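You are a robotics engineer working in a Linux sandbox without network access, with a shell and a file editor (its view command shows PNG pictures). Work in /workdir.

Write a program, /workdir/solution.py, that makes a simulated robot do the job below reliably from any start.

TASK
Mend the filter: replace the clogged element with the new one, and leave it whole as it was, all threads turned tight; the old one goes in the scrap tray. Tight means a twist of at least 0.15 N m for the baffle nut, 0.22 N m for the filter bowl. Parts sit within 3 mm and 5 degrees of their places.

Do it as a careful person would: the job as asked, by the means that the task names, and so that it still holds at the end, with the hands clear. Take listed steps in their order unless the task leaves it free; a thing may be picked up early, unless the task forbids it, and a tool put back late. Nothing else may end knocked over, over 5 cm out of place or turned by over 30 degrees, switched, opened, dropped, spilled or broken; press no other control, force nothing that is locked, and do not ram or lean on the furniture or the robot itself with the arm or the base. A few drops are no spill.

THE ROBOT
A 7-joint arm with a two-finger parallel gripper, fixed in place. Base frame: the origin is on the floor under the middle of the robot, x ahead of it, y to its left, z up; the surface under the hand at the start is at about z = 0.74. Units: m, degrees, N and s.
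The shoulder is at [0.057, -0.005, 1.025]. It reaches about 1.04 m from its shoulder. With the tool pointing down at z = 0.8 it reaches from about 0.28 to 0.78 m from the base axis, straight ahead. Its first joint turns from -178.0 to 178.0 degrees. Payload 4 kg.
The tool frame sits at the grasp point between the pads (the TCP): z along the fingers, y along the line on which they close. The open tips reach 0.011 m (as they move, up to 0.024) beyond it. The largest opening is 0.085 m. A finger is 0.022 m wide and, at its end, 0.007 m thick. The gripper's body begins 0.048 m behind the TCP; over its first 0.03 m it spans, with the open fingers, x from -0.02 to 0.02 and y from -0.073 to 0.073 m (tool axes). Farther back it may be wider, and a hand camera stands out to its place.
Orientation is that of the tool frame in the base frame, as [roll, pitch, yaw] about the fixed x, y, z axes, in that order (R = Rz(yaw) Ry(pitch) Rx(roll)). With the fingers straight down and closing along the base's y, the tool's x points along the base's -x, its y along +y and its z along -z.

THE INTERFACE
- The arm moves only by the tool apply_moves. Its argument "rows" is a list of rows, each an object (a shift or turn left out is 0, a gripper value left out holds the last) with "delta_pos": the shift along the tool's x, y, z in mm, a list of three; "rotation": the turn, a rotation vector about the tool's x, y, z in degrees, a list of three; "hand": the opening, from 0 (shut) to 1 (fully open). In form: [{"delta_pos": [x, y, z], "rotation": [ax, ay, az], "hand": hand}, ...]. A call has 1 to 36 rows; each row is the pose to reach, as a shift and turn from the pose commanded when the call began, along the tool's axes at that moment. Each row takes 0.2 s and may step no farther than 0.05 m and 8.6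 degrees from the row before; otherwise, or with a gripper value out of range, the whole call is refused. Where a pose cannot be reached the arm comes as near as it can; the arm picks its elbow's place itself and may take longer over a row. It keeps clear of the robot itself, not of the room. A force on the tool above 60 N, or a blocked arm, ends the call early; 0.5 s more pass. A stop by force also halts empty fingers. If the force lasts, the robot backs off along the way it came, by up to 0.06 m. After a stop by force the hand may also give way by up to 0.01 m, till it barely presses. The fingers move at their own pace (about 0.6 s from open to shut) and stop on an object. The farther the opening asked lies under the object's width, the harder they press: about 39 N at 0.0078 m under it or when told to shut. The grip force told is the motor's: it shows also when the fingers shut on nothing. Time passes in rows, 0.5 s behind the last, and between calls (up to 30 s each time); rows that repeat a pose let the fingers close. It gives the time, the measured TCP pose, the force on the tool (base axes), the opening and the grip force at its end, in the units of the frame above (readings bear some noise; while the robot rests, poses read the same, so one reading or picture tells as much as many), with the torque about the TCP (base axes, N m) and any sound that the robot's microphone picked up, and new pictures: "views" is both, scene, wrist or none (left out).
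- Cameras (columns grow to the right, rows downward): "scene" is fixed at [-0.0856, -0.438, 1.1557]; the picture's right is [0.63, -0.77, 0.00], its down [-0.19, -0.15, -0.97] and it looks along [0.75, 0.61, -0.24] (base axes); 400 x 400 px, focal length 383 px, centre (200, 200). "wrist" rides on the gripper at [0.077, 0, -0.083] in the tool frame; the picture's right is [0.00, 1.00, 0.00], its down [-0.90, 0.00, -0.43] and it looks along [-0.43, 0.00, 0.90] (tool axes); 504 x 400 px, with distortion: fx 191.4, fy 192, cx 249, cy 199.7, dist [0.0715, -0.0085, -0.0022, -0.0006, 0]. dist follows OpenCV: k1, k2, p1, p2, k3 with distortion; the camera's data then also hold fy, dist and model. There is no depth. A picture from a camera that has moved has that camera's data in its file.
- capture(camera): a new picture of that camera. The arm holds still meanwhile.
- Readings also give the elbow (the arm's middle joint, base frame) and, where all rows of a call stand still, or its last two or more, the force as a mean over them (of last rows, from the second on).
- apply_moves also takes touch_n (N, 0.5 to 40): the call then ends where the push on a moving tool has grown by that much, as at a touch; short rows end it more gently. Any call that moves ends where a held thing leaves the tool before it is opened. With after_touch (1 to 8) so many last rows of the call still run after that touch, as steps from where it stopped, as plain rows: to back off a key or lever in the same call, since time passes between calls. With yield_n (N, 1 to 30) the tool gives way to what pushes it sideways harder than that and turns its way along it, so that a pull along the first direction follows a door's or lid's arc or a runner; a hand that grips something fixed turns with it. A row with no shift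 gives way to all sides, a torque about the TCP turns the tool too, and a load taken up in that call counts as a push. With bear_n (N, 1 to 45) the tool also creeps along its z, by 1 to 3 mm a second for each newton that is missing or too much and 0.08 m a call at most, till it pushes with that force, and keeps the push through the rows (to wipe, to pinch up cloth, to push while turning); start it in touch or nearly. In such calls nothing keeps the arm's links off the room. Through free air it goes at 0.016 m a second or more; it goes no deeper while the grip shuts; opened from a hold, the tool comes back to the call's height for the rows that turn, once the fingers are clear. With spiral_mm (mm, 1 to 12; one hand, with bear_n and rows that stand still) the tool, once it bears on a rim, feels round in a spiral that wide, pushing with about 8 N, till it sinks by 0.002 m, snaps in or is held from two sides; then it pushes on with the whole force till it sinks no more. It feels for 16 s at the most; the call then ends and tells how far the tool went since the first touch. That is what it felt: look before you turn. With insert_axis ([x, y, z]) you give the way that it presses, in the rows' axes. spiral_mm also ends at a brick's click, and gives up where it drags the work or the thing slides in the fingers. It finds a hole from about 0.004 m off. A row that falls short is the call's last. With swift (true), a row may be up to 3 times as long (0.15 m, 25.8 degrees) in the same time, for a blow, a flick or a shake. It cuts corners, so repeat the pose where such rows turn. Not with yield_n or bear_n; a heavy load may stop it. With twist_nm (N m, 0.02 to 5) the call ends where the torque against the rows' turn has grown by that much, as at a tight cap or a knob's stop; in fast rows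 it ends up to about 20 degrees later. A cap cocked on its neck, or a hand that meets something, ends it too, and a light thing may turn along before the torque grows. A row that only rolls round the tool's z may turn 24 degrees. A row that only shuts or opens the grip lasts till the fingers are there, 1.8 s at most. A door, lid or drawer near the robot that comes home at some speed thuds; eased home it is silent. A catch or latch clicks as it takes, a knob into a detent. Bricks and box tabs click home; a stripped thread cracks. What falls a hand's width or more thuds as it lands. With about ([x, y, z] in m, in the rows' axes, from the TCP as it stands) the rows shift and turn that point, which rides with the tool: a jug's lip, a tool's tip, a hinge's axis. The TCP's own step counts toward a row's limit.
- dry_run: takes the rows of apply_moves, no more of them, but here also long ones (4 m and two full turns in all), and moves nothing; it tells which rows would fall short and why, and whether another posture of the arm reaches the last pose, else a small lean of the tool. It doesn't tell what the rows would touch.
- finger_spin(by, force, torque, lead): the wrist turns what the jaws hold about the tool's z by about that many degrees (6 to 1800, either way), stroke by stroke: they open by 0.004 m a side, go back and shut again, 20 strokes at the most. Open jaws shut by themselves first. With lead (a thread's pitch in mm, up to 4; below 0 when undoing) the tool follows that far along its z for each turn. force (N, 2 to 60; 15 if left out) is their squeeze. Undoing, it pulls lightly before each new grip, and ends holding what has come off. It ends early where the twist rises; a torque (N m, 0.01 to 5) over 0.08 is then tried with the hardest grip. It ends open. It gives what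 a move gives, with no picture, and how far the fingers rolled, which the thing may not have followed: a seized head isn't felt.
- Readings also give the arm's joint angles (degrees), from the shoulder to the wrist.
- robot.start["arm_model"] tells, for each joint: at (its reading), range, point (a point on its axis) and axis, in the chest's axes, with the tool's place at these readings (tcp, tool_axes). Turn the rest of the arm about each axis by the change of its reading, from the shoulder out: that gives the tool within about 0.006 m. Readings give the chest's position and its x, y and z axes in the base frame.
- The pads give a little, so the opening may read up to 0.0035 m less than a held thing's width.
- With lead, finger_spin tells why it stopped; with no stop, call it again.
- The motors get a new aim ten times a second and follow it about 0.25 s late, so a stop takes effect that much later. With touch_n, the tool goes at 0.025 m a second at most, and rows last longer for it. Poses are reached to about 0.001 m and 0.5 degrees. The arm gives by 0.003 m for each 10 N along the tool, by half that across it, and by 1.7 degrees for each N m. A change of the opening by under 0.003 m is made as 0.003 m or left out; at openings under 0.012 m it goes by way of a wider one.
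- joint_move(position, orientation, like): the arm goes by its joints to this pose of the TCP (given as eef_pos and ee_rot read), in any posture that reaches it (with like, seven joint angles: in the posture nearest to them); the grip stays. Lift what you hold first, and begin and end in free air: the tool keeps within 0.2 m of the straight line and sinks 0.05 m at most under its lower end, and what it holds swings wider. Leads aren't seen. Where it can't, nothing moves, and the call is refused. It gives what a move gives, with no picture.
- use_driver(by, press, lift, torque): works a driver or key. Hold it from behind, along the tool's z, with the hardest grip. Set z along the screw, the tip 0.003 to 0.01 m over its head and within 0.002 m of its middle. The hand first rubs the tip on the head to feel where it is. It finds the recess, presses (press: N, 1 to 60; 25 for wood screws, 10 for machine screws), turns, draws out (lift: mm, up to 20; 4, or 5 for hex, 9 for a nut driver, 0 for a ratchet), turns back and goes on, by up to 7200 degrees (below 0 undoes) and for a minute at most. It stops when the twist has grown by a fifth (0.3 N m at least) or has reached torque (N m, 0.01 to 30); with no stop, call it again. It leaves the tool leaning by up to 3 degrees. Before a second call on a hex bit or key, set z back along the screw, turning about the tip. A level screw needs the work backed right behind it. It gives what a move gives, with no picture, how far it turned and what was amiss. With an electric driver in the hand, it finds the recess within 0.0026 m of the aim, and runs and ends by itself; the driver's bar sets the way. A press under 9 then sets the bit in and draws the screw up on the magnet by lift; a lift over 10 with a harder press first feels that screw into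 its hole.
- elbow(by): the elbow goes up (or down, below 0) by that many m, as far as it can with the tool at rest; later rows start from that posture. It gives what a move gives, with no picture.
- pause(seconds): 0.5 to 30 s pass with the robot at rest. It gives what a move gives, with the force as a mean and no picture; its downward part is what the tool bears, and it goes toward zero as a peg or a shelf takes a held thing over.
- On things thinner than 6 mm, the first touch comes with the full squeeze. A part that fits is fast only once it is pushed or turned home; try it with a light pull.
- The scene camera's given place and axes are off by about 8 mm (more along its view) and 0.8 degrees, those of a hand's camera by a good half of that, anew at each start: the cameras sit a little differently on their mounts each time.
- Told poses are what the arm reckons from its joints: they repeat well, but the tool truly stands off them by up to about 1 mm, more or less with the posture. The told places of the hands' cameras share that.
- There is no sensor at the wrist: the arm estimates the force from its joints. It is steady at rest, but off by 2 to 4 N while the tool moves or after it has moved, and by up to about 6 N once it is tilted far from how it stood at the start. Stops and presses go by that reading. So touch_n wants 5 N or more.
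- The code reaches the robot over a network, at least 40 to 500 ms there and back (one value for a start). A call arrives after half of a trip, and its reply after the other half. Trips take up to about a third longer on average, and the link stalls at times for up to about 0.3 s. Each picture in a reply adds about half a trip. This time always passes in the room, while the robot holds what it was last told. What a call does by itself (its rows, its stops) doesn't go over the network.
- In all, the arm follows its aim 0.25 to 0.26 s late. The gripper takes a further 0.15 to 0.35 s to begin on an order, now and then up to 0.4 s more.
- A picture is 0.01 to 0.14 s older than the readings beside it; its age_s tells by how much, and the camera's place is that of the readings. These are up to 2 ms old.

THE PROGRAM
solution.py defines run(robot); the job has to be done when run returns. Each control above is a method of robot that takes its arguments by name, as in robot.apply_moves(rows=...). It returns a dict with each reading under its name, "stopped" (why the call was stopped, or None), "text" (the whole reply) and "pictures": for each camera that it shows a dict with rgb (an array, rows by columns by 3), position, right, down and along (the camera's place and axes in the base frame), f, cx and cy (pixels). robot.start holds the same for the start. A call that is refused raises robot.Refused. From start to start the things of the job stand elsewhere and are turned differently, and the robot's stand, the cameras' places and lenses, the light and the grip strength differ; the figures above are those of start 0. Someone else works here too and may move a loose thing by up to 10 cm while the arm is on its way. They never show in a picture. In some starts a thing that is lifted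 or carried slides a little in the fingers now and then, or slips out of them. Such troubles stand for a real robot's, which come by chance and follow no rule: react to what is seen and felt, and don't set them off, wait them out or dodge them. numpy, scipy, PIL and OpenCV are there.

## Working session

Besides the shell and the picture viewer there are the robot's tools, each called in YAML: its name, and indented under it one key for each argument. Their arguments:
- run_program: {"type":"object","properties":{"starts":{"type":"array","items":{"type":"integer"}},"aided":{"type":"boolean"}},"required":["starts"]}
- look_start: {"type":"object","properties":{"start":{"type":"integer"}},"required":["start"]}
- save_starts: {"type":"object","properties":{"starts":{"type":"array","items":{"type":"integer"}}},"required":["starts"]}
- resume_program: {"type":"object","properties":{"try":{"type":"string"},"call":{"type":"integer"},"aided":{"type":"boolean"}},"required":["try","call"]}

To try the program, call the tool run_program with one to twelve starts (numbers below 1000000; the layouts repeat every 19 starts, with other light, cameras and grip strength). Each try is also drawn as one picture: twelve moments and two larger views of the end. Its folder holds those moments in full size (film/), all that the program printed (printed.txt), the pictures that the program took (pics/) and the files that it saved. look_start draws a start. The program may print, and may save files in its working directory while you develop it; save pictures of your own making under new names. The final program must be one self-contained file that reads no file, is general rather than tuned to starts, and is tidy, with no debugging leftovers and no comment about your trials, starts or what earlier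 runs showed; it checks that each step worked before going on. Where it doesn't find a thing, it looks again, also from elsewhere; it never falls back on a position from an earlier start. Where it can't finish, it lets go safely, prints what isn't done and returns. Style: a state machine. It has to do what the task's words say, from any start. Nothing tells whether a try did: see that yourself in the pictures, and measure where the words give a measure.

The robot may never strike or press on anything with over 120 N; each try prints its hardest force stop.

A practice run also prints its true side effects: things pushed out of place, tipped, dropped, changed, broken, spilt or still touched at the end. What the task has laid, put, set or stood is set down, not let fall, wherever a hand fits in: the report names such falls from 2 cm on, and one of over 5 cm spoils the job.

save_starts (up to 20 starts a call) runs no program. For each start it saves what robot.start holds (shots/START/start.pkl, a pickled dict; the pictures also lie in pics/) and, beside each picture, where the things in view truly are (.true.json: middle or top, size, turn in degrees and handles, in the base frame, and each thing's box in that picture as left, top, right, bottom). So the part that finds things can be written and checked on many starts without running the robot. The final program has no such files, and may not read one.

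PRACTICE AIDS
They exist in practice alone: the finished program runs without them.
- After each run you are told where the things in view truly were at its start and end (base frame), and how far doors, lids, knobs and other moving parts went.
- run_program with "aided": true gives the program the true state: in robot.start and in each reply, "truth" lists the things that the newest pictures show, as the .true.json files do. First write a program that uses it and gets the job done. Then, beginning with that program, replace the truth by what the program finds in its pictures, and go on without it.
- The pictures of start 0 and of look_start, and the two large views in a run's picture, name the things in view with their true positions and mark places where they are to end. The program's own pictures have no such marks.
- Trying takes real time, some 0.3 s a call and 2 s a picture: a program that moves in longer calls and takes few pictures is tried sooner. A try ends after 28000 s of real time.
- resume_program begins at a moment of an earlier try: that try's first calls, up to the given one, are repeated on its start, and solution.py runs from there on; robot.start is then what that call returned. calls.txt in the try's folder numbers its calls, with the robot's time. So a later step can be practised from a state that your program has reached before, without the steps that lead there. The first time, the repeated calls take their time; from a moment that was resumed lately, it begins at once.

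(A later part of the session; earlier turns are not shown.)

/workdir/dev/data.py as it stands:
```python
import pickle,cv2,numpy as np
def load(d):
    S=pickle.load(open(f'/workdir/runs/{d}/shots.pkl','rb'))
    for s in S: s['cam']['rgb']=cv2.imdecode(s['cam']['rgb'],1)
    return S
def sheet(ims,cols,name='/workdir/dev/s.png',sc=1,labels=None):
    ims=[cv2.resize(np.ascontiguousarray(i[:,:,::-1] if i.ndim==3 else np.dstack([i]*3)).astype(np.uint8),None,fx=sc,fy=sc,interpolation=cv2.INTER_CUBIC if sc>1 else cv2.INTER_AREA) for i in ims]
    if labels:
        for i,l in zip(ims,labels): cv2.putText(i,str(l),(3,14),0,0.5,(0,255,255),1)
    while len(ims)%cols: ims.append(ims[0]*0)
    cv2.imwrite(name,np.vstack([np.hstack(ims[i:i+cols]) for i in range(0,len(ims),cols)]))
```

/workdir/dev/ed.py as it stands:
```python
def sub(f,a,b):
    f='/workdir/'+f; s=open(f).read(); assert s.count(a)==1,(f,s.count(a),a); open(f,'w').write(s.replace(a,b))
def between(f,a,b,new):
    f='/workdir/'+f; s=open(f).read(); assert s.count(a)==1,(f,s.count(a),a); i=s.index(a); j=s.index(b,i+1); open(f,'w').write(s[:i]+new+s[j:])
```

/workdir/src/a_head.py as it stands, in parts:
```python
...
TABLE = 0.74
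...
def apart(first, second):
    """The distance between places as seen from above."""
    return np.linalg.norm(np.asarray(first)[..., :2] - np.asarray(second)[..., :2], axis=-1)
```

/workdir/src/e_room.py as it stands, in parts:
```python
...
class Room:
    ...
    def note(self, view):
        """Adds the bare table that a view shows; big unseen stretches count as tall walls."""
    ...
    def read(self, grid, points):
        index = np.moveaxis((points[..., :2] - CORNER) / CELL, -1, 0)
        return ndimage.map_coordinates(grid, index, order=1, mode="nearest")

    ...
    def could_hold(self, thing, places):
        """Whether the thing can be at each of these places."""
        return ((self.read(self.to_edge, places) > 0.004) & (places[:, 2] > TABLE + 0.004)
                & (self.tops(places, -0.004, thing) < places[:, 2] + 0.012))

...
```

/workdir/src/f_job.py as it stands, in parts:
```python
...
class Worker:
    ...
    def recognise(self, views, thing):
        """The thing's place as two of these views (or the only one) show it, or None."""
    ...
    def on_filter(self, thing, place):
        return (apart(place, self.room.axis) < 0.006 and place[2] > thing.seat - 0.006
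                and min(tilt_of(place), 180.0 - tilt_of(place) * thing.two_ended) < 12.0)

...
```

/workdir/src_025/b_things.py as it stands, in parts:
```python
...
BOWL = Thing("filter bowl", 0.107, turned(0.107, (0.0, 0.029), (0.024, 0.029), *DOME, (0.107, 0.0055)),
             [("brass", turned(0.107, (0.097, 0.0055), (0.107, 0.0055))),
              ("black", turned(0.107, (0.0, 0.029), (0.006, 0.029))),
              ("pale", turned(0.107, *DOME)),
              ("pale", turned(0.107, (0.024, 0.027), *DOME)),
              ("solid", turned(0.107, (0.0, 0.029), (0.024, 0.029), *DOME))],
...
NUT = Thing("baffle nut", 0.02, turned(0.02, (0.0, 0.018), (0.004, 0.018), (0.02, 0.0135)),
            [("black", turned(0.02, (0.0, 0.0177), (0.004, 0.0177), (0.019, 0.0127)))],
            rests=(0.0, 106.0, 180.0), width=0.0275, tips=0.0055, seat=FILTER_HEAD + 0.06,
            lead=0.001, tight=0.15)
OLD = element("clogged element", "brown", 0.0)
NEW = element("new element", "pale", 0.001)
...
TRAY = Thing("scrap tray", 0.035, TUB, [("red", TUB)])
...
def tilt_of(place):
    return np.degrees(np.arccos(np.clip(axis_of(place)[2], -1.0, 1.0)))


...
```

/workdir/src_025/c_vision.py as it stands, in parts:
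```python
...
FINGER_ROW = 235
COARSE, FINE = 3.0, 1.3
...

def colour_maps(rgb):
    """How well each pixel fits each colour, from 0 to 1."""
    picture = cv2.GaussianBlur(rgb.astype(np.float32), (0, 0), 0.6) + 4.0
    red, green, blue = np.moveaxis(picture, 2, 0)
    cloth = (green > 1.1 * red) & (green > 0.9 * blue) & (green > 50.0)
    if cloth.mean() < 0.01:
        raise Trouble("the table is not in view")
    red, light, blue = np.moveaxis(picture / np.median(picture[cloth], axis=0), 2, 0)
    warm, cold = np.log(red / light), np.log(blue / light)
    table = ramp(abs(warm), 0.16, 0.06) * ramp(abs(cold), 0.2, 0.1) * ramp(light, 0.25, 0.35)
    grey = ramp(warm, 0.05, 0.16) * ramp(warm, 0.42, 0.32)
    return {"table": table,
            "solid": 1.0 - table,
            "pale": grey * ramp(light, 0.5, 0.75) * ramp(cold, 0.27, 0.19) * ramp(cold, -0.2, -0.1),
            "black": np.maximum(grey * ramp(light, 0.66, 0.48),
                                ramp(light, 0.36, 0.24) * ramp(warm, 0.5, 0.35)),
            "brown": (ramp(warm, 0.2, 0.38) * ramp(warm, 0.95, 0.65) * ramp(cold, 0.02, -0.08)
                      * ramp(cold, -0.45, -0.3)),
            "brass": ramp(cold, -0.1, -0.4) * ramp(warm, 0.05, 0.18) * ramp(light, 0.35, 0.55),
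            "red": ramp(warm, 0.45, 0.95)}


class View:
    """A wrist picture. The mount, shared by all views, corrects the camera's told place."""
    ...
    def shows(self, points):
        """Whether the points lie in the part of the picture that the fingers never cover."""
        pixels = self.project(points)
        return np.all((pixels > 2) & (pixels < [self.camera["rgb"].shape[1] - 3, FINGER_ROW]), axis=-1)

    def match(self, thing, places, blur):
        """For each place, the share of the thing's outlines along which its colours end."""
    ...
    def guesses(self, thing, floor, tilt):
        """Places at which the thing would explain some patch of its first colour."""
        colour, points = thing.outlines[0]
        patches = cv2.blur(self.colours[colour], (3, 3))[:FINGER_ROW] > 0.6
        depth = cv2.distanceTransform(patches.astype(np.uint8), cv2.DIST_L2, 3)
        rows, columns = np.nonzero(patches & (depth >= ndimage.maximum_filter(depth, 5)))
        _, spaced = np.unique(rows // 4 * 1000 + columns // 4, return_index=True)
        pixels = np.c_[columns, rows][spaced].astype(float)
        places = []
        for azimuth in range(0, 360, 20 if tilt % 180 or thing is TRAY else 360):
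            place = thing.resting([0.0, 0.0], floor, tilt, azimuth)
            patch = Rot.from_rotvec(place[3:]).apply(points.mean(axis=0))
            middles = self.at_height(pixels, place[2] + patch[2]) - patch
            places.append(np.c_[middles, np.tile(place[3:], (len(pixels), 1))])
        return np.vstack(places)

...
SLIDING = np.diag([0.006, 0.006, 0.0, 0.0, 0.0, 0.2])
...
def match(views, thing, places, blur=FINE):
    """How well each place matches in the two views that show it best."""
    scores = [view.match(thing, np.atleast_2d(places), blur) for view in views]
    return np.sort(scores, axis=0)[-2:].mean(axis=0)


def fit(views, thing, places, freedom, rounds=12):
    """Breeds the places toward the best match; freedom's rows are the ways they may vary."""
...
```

```bash
cd /workdir; for s in 407 408; do echo == $s; grep -B8 "a move ended early" runs/026_start$s/log.txt | grep -v "fingers<" | cut -c1-330; done
```

```text
== 407
277 624 travel<look_at<locate [620.1, 16.4, 900.2, -133.4, -0.1, 0.1] F[1.9, 1.8, 1.9] Tz-0.03 op0.0852 g0.0 j[-11, 74, 8, 65, -141] 
278 624 look<look_at<locate [620.1, 16.4, 900.2, -133.4, -0.1, 0.1] SHOT47 {}
280 629 travel<pick<install [593.5, -47.7, 818.2, -181.4, -1.0, -34.9] F[1.1, 2.7, 0.7] Tz0.02 op0.0852 g0.2 j[-14, 123, -18, -15, -154] 
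281 629 look<pick<install [593.5, -47.7, 818.2, -181.4, -1.0, -34.9] SHOT48 {}
283 631 pick<install [613.7, -49.1, 789.3, -181.5, -1.0, -34.9] F[1.8, 2.3, 0.9] Tz-0.09 op0.0532 g0.1 j[-14, 120, -18, -17, -154] 
284 632 pick<install [613.9, -49.1, 790.0, -181.5, -1.1, -35.0] F[-0.7, 2.1, 3.8] Tz-0.05 op0.0532 g0.1 j[-14, 120, -18, -17, -153] ["stopped in row 2: the force on the tool changed by as much as was asked; the commanded pose now lies on the row's line, as far alo"]
>>> fit the new element: a move ended early (stopped in row 2: the force on the tool changed by as much as was asked; the commanded pose now lies on the row's line, as far along as the tool got)
--
302 682 travel<pick<install [594.0, -48.9, 817.3, -180.5, -0.4, -34.8] F[1.7, 2.0, 1.5] Tz-0.01 op0.0852 g0.0 j[-15, 122, -17, -14, -153] 
303 683 trim<pick<install [593.6, -48.1, 818.8, -180.4, -0.3, -34.8] F[1.4, 2.3, 1.6] Tz-0.05 op0.0852 g0.0 j[-15, 123, -17, -14, -153] 
304 684 trim<pick<install [593.1, -49.6, 816.9, -180.1, 0.2, -35.1] F[1.0, 2.7, 2.1] Tz-0.03 op0.0852 g0.1 j[-17, 123, -16, -15, -153] 
305 684 look<pick<install [593.1, -49.6, 816.9, -180.1, 0.2, -35.1] SHOT54 {'element': ([0.62, 0.017, 0.765], 180), 'baffle ': ([0.681, 0.031, 0.75], 0), 'filter ': ([0.642, -0.309, 0.793], 0)}
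307 687 pick<install [613.1, -51.2, 788.4, -180.2, 0.0, -35.1] F[-1.0, 1.7, 3.4] Tz0.03 op0.0536 g0.7 j[-16, 120, -16, -17, -153] 
308 688 pick<install [613.0, -50.3, 785.5, -180.3, -0.0, -34.9] F[-0.6, 3.2, 1.0] Tz-0.12 op0.0532 g0.1 j[-16, 119, -16, -17, -152] ["stopped in row 3: the force on the tool changed by as much as was asked; the commanded pose now lies on the row's line, as far alo"]
>>> fit the new element: a move ended early (stopped in row 3: the force on the tool changed by as much as was asked; the commanded pose now lies on the row's line, as far along as the tool got)
== 408
153 394 travel<look_at<locate [649.9, 109.2, 889.3, -124.5, -0.1, 0.1] F[1.4, -0.1, -0.5] Tz-0.06 op0.0852 g0.1 j[-11, 64, 8, 69, -140] 
154 394 look<look_at<locate [649.9, 109.2, 889.3, -124.5, -0.1, 0.1] SHOT24 {'element': ([0.645, 0.112, 0.755], 90), 'baffle ': ([0.718, -0.019, 0.75], 0), 'filter ': ([0.62, -0.252, 0.793], 0), 'clogged': ([0.58, 0.043, 0.769], 0)}
156 402 travel<pick<install [669.9, 73.9, 820.9, -42.2, 20.1, 22.2] F[0.1, -0.4, -1.0] Tz-0.15 op0.0852 g0.1 j[-31, 15, 9, 108, -47] 
157 402 look<pick<install [669.9, 73.9, 820.9, -42.2, 20.1, 22.2] SHOT25 {'element': ([0.645, 0.112, 0.755], 90), 'baffle ': ([0.718, -0.019, 0.75], 0), 'filter ': ([0.62, -0.252, 0.793], 0), 'clogged': ([0.58, 0.043, 0.769], 0)}
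159 405 pick<install [673.7, 86.4, 790.7, -42.2, 20.0, 22.2] F[1.4, 0.0, -0.9] Tz-0.13 op0.0532 g0.6 j[-31, 13, 9, 107, -47] 
160 407 pick<install [673.3, 87.4, 790.6, -42.1, 19.9, 22.3] F[1.0, -1.2, 0.2] Tz-0.21 op0.0536 g0.5 j[-30, 14, 9, 106, -47] ["stopped in row 3: the force on the tool changed by as much as was asked; the commanded pose now lies on the row's line, as far alo"]
>>> fit the new element: a move ended early (stopped in row 3: the force on the tool changed by as much as was asked; the commanded pose now lies on the row's line, as far along as the tool got)
```

```bash
cd /workdir/dev; python - <<'E'
from data import *
S=load('026_start401')
print([s['truth'] for s in S if any('leaf' in k for k in s['truth'])][0])
A=load('026_start404'); B=load('026_start407'); C=load('026_start408')
sheet([S[24]['cam']['rgb'],S[27]['cam']['rgb'],S[32]['cam']['rgb'],A[31]['cam']['rgb'],B[46]['cam']['rgb'],B[47]['cam']['rgb'],C[24]['cam']['rgb'],C[25]['cam']['rgb'],A[52]['cam']['rgb']],3,labels=['401/24','401/27','401/32','404/31','407/46','407/47','408/24','408/25','404/52'])
E
```

```text
{'element': {'name': 'element', 'centre': [0.544, 0.245, 0.765], 'size': [0.029, 0.029, 0.05], 'yaw': -107.0, 'tilt': 0, 'foot_top_z': [0.74, 0.79]}, 'filter bowl': {'name': 'filter bowl', 'centre': [0.518, -0.048, 0.846], 'size': [0.058, 0.058, 0.107], 'yaw': -90.0, 'tilt': 0, 'foot_top_z': [0.792, 0.899]}, 'air filter leaflet': {'name': 'air filter leaflet', 'centre': [0.82, 0.021, 0.873], 'size': [0.42, 0.193, 0.265], 'yaw': -93.0, 'tilt': 0, 'foot_top_z': [0.74, 1.005]}, 'scrap tray': {'name': 'scrap tray', 'centre': [0.624, 0.152, 0.757], 'size': [0.1, 0.13, 0.035], 'yaw': 98.0, 'tilt': 0, 'foot_top_z': [0.74, 0.775]}}
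```

View /workdir/dev/s.png

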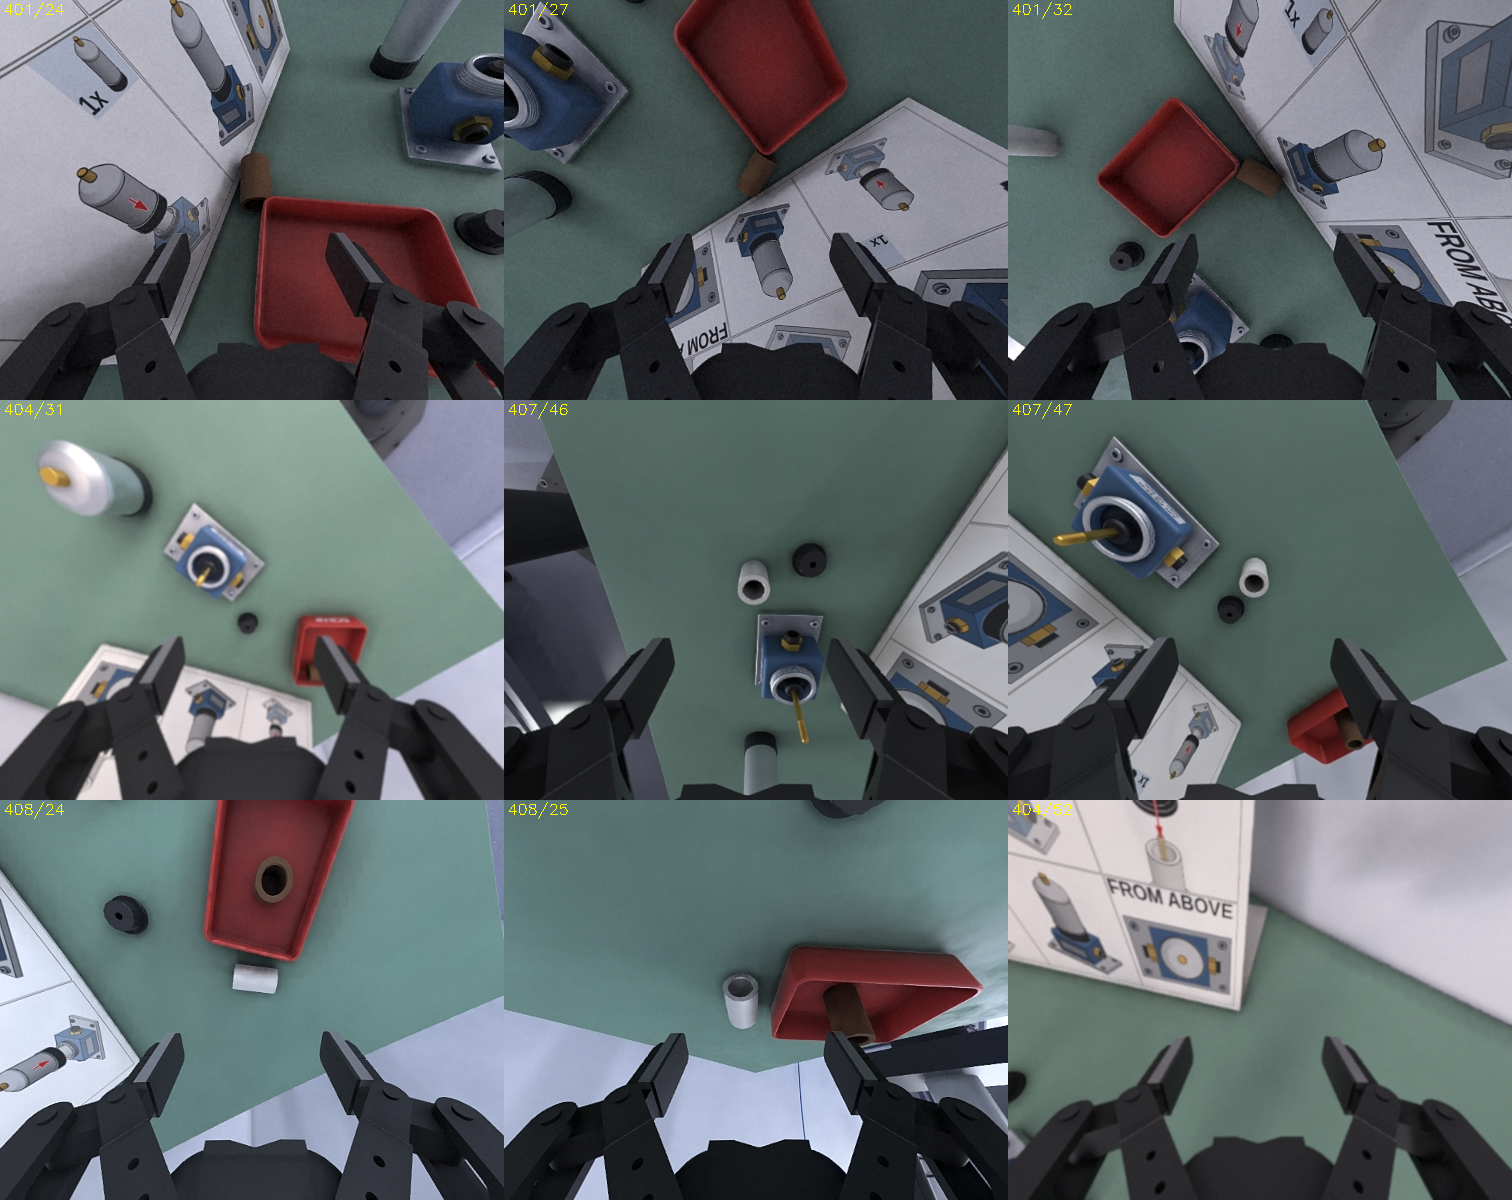

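```bash
cd /workdir/dev; cat > rp.py <<'E'
import pickle,glob,sys
exec(''.join(open(f).read() for f in sorted(glob.glob('/workdir/src/[a-y]_*.py'))))
THINGS={t.name:t for t in (BOWL,NUT,OLD,NEW,TRAY)}
TRUE={BOWL:'filter bowl',NUT:'baffle nut',OLD:'clogged element',NEW:'element',TRAY:'scrap tray'}
class Replay:
    def __init__(s,d):
        s.S=pickle.load(open(f'/workdir/runs/{d}/shots.pkl','rb')); s.w=Worker.__new__(Worker); s.w.room=Room(); s.k=0; s.V={}
        s.k0=next(i for i,x in enumerate(s.S) if 'height_on' in x['tag']); s.mount=s.S[s.k0]['mount']; s.w.room.axis=s.S[s.k0]['axis']
    def view(s,k):
        if k not in s.V:
            x=s.S[k]; c=dict(x['cam']); c['rgb']=cv2.imdecode(c['rgb'],1); s.V[k]=View(c,Rot.from_euler('xyz',x['rot'],degrees=True),s.mount)
        return s.V[k]
    def upto(s,k):
        r=s.w.room
        while s.k<=k:
            x=s.S[max(s.k,s.k0)]; r.places={THINGS[n]:p for n,p in x['places'].items()}
            if not s.S[s.k]['tag'].startswith(('land','catch','put_on')): r.note(s.view(s.k))
            s.k+=1
        return s.w
E
python - <<'E'
exec(open('/workdir/dev/rp.py').read())
R=Replay('026_start407')
for k in range(42,56): print(k,R.S[k]['tag'],R.S[k]['truth'].get('element',{}).get('centre'),R.S[k]['places'].get('new element',np.zeros(6)).round(3))
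w=R.upto(47); V=[R.view(46),R.view(47)]
t=np.r_[0.62,0.017,0.765,0,0,0]
print(fit(V,NEW,t,SLIDING),[match([v],NEW,t) for v in V], w.room.could_hold(NEW,t[None]))
p=w.recognise(V,NEW); print(p,match(V,NEW,p),[match([v],NEW,p) for v in V])
from data import sheet
sheet([v.colours['pale']*255 for v in V],2)
E
```

```text
42 look<look_at<locate [0.603, 0.007, 0.755] [0.664 0.004 0.765 0.    0.    0.   ]
43 look<look_at<locate [0.603, 0.007, 0.755] [0. 0. 0. 0. 0. 0.]
44 look<pick<install [0.603, 0.007, 0.755] [ 0.597  0.008  0.754 -0.086  1.569  0.086]
45 land<set_aside<install [0.62, 0.012, 0.796] [ 0.6    0.008  0.754 -0.093  1.569  0.093]
46 look<look_at<locate None [0.619 0.011 0.765 0.    0.    0.   ]
47 look<look_at<locate None [0. 0. 0. 0. 0. 0.]
48 look<pick<install None [ 0.652 -0.05   0.754 -2.205  0.036  2.205]
49 look<look_at<locate [0.62, 0.017, 0.765] [ 0.653 -0.051  0.754 -2.208  0.029  2.208]
50 look<look_at<locate [0.62, 0.017, 0.765] [0. 0. 0. 0. 0. 0.]
51 look<look_at<locate [0.62, 0.017, 0.765] [0. 0. 0. 0. 0. 0.]
52 look<look_at<locate [0.62, 0.017, 0.765] [0. 0. 0. 0. 0. 0.]
53 look<look_at<locate [0.62, 0.017, 0.765] [0. 0. 0. 0. 0. 0.]
54 look<pick<install [0.62, 0.017, 0.765] [ 0.652 -0.049  0.754 -2.219  0.006  2.219]
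55 look<look_at<locate [0.62, 0.017, 0.765] [ 0.653 -0.051  0.754 -2.212  0.022  2.212]
(np.float64(0.8966803441996531), array([0.62054916, 0.01484039, 0.765     , 0.        , 0.        ,
       0.32941603])) [array([0.75674857]), array([0.56893655])] [ True]
[ 0.65161198 -0.0501158   0.7545     -2.20480966  0.03634388  2.20480966] [0.42836248] [array([0.39499452]), array([0.46173045])]
```

```bash
cd /workdir/dev; python - <<'E'
exec(open('/workdir/dev/rp.py').read())
R=Replay('026_start407'); w=R.upto(47); V=[R.view(46),R.view(47)]; room=w.room
t=np.r_[0.62,0.015,0.765,0,0,0]
g=np.vstack([v.guesses(NEW,TABLE,0.0) for v in V]); print(len(g)); g=g[room.could_hold(NEW,g)]; print(len(g))
sc=match(V,NEW,g,COARSE)
for i in np.argsort(-sc)[:12]: print(g[i,:3].round(3),sc[i].round(2),apart(g[i],t).round(3))
print(np.sort(apart(g,t))[:10])
print(fit(V,NEW,g,SLIDING))
print([ (th.name,p.round(3)) for th,p in room.places.items()])
for s in [fit(V,NEW,g,SLIDING)]:
    place=s[1]; print(sorted(match([view], NEW, place)[0] for view in V), apart(place,room.axis))
E
```

```text
340
187
[ 0.647 -0.046  0.765] 0.2 0.067
[ 0.679 -0.042  0.765] 0.18 0.082
[ 0.68  -0.042  0.765] 0.17 0.083
[ 0.691 -0.042  0.765] 0.17 0.091
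[0.819 0.055 0.765] 0.17 0.203
[ 0.674 -0.042  0.765] 0.17 0.078
[ 0.669 -0.041  0.765] 0.15 0.074
[ 0.631 -0.054  0.765] 0.14 0.07
[ 0.631 -0.042  0.765] 0.14 0.058
[ 0.627 -0.044  0.765] 0.14 0.06
[ 0.64  -0.144  0.765] 0.14 0.16
[ 0.68  -0.033  0.765] 0.14 0.077
[0.01188474 0.01199018 0.01210213 0.01385541 0.01445967 0.01522835
 0.0153876  0.0162246  0.01680516 0.01853455]
(np.float64(0.35224587570057386), array([ 0.6407616 , -0.04979082,  0.765     ,  0.        ,  0.        ,
        0.47506817]))
[('baffle nut', array([ 0.681,  0.032,  0.75 ,  0.   ,  0.   , -0.172])), ('scrap tray', array([ 0.712,  0.309,  0.758,  0.   ,  0.   , -1.493])), ('filter bowl', array([ 0.642, -0.308,  0.794,  0.   ,  0.   , -0.093])), ('clogged element', array([ 0.686,  0.307,  0.769,  0.   ,  0.   , -0.058]))]
[np.float64(0.3387661918132479), np.float64(0.3657255595878998)] 0.054653830407041686
```

```bash
cd /workdir/dev; python - <<'E'
from ed import *
sub('src/c_vision.py',"""        patches = cv2.blur(self.colours[colour], (3, 3))[:FINGER_ROW] > 0.6
        depth = cv2.distanceTransform(patches.astype(np.uint8), cv2.DIST_L2, 3)
        rows, columns = np.nonzero(patches & (depth >= ndimage.maximum_filter(depth, 5)))
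""","""        patches = cv2.blur(self.colours[colour], (3, 3))[:FINGER_ROW] > 0.6
        filled = ndimage.binary_fill_holes(ndimage.binary_dilation(patches, iterations=3))
        rows, columns = np.nonzero(ridges(patches) | ridges(filled))
""")
sub('src/c_vision.py','''def colour_maps(rgb):''','''def ridges(patches):
    """The pixels that lie deepest inside the patches."""
    depth = cv2.distanceTransform(patches.astype(np.uint8), cv2.DIST_L2, 3)
    return patches & (depth >= ndimage.maximum_filter(depth, 5))


def colour_maps(rgb):''')
E
cat > t11.py <<'E'
exec(open('/workdir/dev/rp.py').read())
import os,time
cv2.setNumThreads(1)
for d in sys.argv[1:]:
    R=Replay(d); S=R.S
    for k in range(R.k0+1,len(S)):
        if not(S[k]['tag'].startswith('look<look_at') and S[k-1]['tag'].startswith('look<look_at')) or S[k]['held'] or S[k-1]['held']: continue
        w=R.upto(k); V=[R.view(k-1),R.view(k)]; places=dict(w.room.places)
        for t in (BOWL,NUT,OLD,NEW):
            a,b=(S[j]['truth'].get(TRUE[t]) for j in (k-1,k))
            if t in places and w.on_filter(t,places[t]) and not(a and b): continue
            w.room.places={u:p for u,p in places.items() if u is not t}
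            near=[S[j]['truth'][TRUE[t]] for j in sorted(range(len(S)),key=lambda j:abs(j-k+0.3)) if TRUE[t] in S[j]['truth']][:1]
            if not near: continue
            c=np.array(near[0]['centre']); vis=bool(all(v.shows(c+[[.02,.02,0],[-.02,-.02,0],[.02,-.02,0],[-.02,.02,0]]).all() for v in V) and c[2]>0.7 and (a or b))
            t0=time.time(); p=w.recognise(V,t)
            if p is None: r='MISS' if vis else 'none'; print(d[-3:],k,t.name.split()[0 if t in (OLD,NEW) else 1],r,'vis',vis,'dist',max(np.linalg.norm(v.eye-c) for v in V).round(2),c,near[0]['tilt'],flush=True); continue
            e=np.linalg.norm(p[:3]-c)
            print(d[-3:],k,t.name.split()[0 if t in (OLD,NEW) else 1],'ok' if e<0.012 else 'FALSE','vis',vis,'score %.2f'%match(V,t,p)[0],'err %.1f'%(e*1000),'tilt %.0f/%.0f'%(tilt_of(p),near[0]['tilt']),p[:3].round(3),'ax %.3f'%apart(p,w.room.axis),'t%.1f'%(time.time()-t0),flush=True)
E
export OMP_NUM_THREADS=1 OPENBLAS_NUM_THREADS=1; python t11.py 026_start40{0,1,2,3,7,9} > /tmp/e1.txt 2>&1 & python t11.py 026_start40{4,5,6,8} 026_start41{0,1} > /tmp/e2.txt 2>&1; wait; cat /tmp/e[12].txt | awk '{print $3,$4}' | sort | uniq -c; grep -hE "MISS|FALSE" /tmp/e[12].txt
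```

```text
     94 bowl none
     41 bowl ok
      1 clogged FALSE
      1 clogged MISS
     54 clogged none
     68 clogged ok
     27 new FALSE
      2 new MISS
     50 new none
     56 new ok
     39 nut none
     84 nut ok
401 52 new FALSE vis False score 0.43 err 81.8 tilt 90/0 [0.499 0.    0.754] ax 0.052 t0.3
401 55 new FALSE vis False score 0.44 err 80.7 tilt 90/0 [0.504 0.    0.754] ax 0.050 t0.3
402 13 new FALSE vis False score 0.44 err 274.5 tilt 90/0 [ 0.548 -0.198  0.754] ax 0.053 t0.2
402 37 new FALSE vis False score 0.55 err 86.6 tilt 88/0 [ 0.552 -0.195  0.745] ax 0.049 t0.3
403 19 new FALSE vis False score 0.57 err 13.3 tilt 90/0 [0.581 0.244 0.754] ax 0.369 t0.3
403 26 new FALSE vis False score 0.43 err 311.8 tilt 90/0 [ 0.703 -0.051  0.754] ax 0.050 t0.3
403 39 new MISS vis True dist 0.29 [ 0.718 -0.098  0.817] 0
407 47 new FALSE vis False score 0.90 err 31.1 tilt 0/176 [0.621 0.015 0.765] ax 0.122 t0.3
407 68 new MISS vis True dist 0.25 [ 0.668 -0.097  0.817] 180
407 69 new FALSE vis True score 0.47 err 78.7 tilt 90/180 [ 0.676 -0.144  0.754] ax 0.048 t0.3
409 30 clogged FALSE vis True score 0.90 err 13.9 tilt 98/90 [0.63  0.267 0.771] ax 0.267 t0.2
404 31 new FALSE vis False score 0.42 err 843.5 tilt 90/90 [ 0.598 -0.051  0.754] ax 0.052 t0.3
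404 35 new FALSE vis False score 0.45 err 870.3 tilt 90/90 [ 0.602 -0.146  0.754] ax 0.051 t0.3
404 39 new FALSE vis False score 0.47 err 867.8 tilt 90/90 [ 0.596 -0.146  0.754] ax 0.053 t0.2
404 47 new FALSE vis False score 0.46 err 886.4 tilt 90/90 [ 0.638 -0.146  0.754] ax 0.052 t0.2
404 50 new FALSE vis False score 0.52 err 1084.3 tilt 102/90 [ 0.959 -0.149  0.772] ax 0.344 t0.3
404 53 new FALSE vis False score 0.48 err 1033.0 tilt 90/90 [ 0.908 -0.128  0.754] ax 0.291 t0.2
404 56 new FALSE vis False score 0.48 err 1035.6 tilt 90/90 [ 0.91  -0.133  0.754] ax 0.294 t0.2
404 57 new FALSE vis False score 0.49 err 1035.5 tilt 90/90 [ 0.91  -0.133  0.754] ax 0.294 t0.2
404 61 new FALSE vis False score 0.48 err 1033.7 tilt 90/90 [ 0.909 -0.129  0.754] ax 0.292 t0.2
404 62 new FALSE vis False score 0.49 err 1033.3 tilt 90/90 [ 0.909 -0.129  0.754] ax 0.291 t0.2
404 66 new FALSE vis False score 0.50 err 1033.5 tilt 90/90 [ 0.909 -0.128  0.754] ax 0.292 t0.2
404 70 new FALSE vis False score 0.50 err 1035.8 tilt 90/90 [ 0.911 -0.133  0.754] ax 0.294 t0.3
404 74 new FALSE vis False score 0.50 err 1035.8 tilt 90/90 [ 0.911 -0.133  0.754] ax 0.294 t0.2
404 78 new FALSE vis False score 0.50 err 1033.6 tilt 90/90 [ 0.909 -0.128  0.754] ax 0.292 t0.2
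404 82 new FALSE vis False score 0.50 err 1035.8 tilt 90/90 [ 0.911 -0.133  0.754] ax 0.294 t0.2
404 86 new FALSE vis False score 0.50 err 1035.7 tilt 90/90 [ 0.911 -0.132  0.754] ax 0.294 t0.2
404 90 new FALSE vis False score 0.48 err 1033.6 tilt 90/90 [ 0.909 -0.129  0.754] ax 0.292 t0.2
404 91 new FALSE vis False score 0.48 err 1035.8 tilt 90/90 [ 0.91  -0.133  0.754] ax 0.294 t0.2
404 95 new FALSE vis False score 0.50 err 1033.5 tilt 90/90 [ 0.909 -0.128  0.754] ax 0.292 t0.2
405 22 clogged MISS vis True dist 0.29 [0.635 0.027 0.774] 30
```

```bash
cd /workdir/dev; for n in new clogged nut bowl; do echo $n; grep -h " $n ok" /tmp/e[12].txt | awk '{print $8, "e"$10, "t"$12, ($NF ~ /t/ ? $(NF-1):""), $6}' | sort -n | head -14 | tr '\n' ';'; echo; done;  grep -h " ok" /tmp/e[12].txt | sort -k10 -n -r | head -20
```

```text
new
0.53 e0.9 t0/0 0.294 False;0.59 e0.7 t0/0 0.294 False;0.60 e1.3 t0/0 0.113 False;0.61 e0.6 t0/0 0.082 False;0.62 e1.0 t0/0 0.304 False;0.62 e2.4 t0/0 0.127 False;0.63 e1.6 t0/0 0.129 False;0.65 e0.5 t0/0 0.082 True;0.65 e0.8 t0/0 0.294 False;0.65 e1.0 t0/0 0.295 False;0.65 e1.6 t0/0 0.293 False;0.67 e1.3 t0/0 0.293 False;0.68 e2.3 t0/0 0.292 False;0.69 e0.7 t0/0 0.083 False;
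clogged
0.46 e3.8 t90/90 0.280 False;0.50 e0.7 t90/90 0.262 False;0.50 e2.2 t0/0 0.001 False;0.51 e1.0 t90/90 0.181 False;0.53 e0.5 t90/90 0.280 False;0.53 e2.2 t90/90 0.186 False;0.55 e2.0 t90/90 0.180 False;0.55 e6.3 t90/90 0.180 False;0.56 e1.4 t90/90 0.279 False;0.56 e1.6 t90/90 0.263 False;0.56 e6.7 t90/90 0.190 False;0.60 e10.5 t61/90 0.275 False;0.60 e8.6 t90/90 0.275 True;0.62 e0.8 t90/90 0.161 False;
nut
0.47 e1.7 t106/106 0.123 True;0.51 e1.0 t0/0 0.119 False;0.53 e1.6 t0/0 0.001 False;0.54 e1.5 t0/0 0.119 False;0.57 e0.6 t0/0 0.112 False;0.57 e0.7 t0/0 0.122 False;0.59 e0.5 t0/0 0.112 False;0.63 e1.8 t0/0 0.001 False;0.63 e1.8 t0/0 0.118 False;0.65 e0.6 t0/0 0.121 False;0.67 e1.2 t0/0 0.163 False;0.68 e1.2 t0/0 0.119 False;0.69 e0.8 t0/0 0.122 False;0.69 e1.0 t0/0 0.121 True;
bowl
0.34 e2.0 t92/92 0.311 True;0.38 e1.7 t0/0 0.141 False;0.41 e2.6 t0/0 0.211 False;0.42 e2.4 t0/0 0.212 False;0.44 e1.1 t92/92 0.353 True;0.46 e0.5 t92/92 0.162 True;0.46 e1.6 t92/92 0.436 True;0.47 e0.9 t0/0 0.131 False;0.47 e0.9 t0/0 0.131 True;0.47 e2.6 t0/0 0.211 False;0.48 e0.8 t0/0 0.131 True;0.48 e0.9 t0/0 0.131 False;0.48 e1.7 t92/92 0.163 True;0.49 e0.6 t0/0 0.131 False;
401 32 clogged ok vis True score 0.88 err 11.7 tilt 65/90 [0.714 0.055 0.765] ax 0.220 t0.3
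404 25 clogged ok vis False score 0.60 err 10.5 tilt 61/90 [0.661 0.173 0.766] ax 0.275 t0.2
401 46 clogged ok vis True score 0.89 err 10.1 tilt 81/90 [0.637 0.096 0.768] ax 0.185 t0.2
400 19 clogged ok vis True score 0.90 err 9.5 tilt 100/90 [0.622 0.079 0.768] ax 0.177 t0.2
400 18 clogged ok vis False score 0.81 err 9.2 tilt 106/90 [0.623 0.079 0.768] ax 0.177 t0.2
404 23 clogged ok vis True score 0.60 err 8.6 tilt 90/90 [0.667 0.172 0.754] ax 0.275 t0.2
407 69 clogged ok vis False score 0.75 err 7.3 tilt 28/0 [0.686 0.314 0.769] ax 0.412 t0.2
407 37 new ok vis True score 0.72 err 7.3 tilt 90/90 [0.578 0.09  0.754] ax 0.208 t0.3
401 55 clogged ok vis False score 0.56 err 6.7 tilt 90/90 [0.636 0.103 0.758] ax 0.190 t0.2
401 22 clogged ok vis True score 0.67 err 6.7 tilt 90/90 [0.708 0.096 0.754] ax 0.237 t0.2
404 22 clogged ok vis True score 0.71 err 6.5 tilt 90/90 [0.664 0.174 0.754] ax 0.276 t0.2
400 34 new ok vis True score 0.72 err 6.5 tilt 90/90 [0.619 0.242 0.754] ax 0.340 t0.2
401 39 clogged ok vis False score 0.55 err 6.3 tilt 90/90 [0.689 0.01  0.754] ax 0.180 t0.2
408 27 new ok vis True score 0.74 err 6.2 tilt 90/90 [0.65  0.108 0.754] ax 0.259 t0.2
407 43 new ok vis True score 0.78 err 6.2 tilt 90/90 [0.597 0.008 0.754] ax 0.127 t0.3
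408 24 new ok vis True score 0.72 err 6.1 tilt 90/90 [0.65  0.109 0.754] ax 0.259 t0.2
409 21 clogged ok vis True score 0.77 err 5.4 tilt 90/90 [0.816 0.121 0.754] ax 0.189 t0.2
405 24 clogged ok vis True score 0.82 err 5.4 tilt 143/30 [0.636 0.029 0.779] ax 0.082 t0.2
400 29 new ok vis True score 0.70 err 5.3 tilt 90/90 [ 0.647 -0.01   0.754] ax 0.092 t0.3
401 28 clogged ok vis False score 0.72 err 4.9 tilt 90/90 [0.711 0.058 0.754] ax 0.220 t0.2
```

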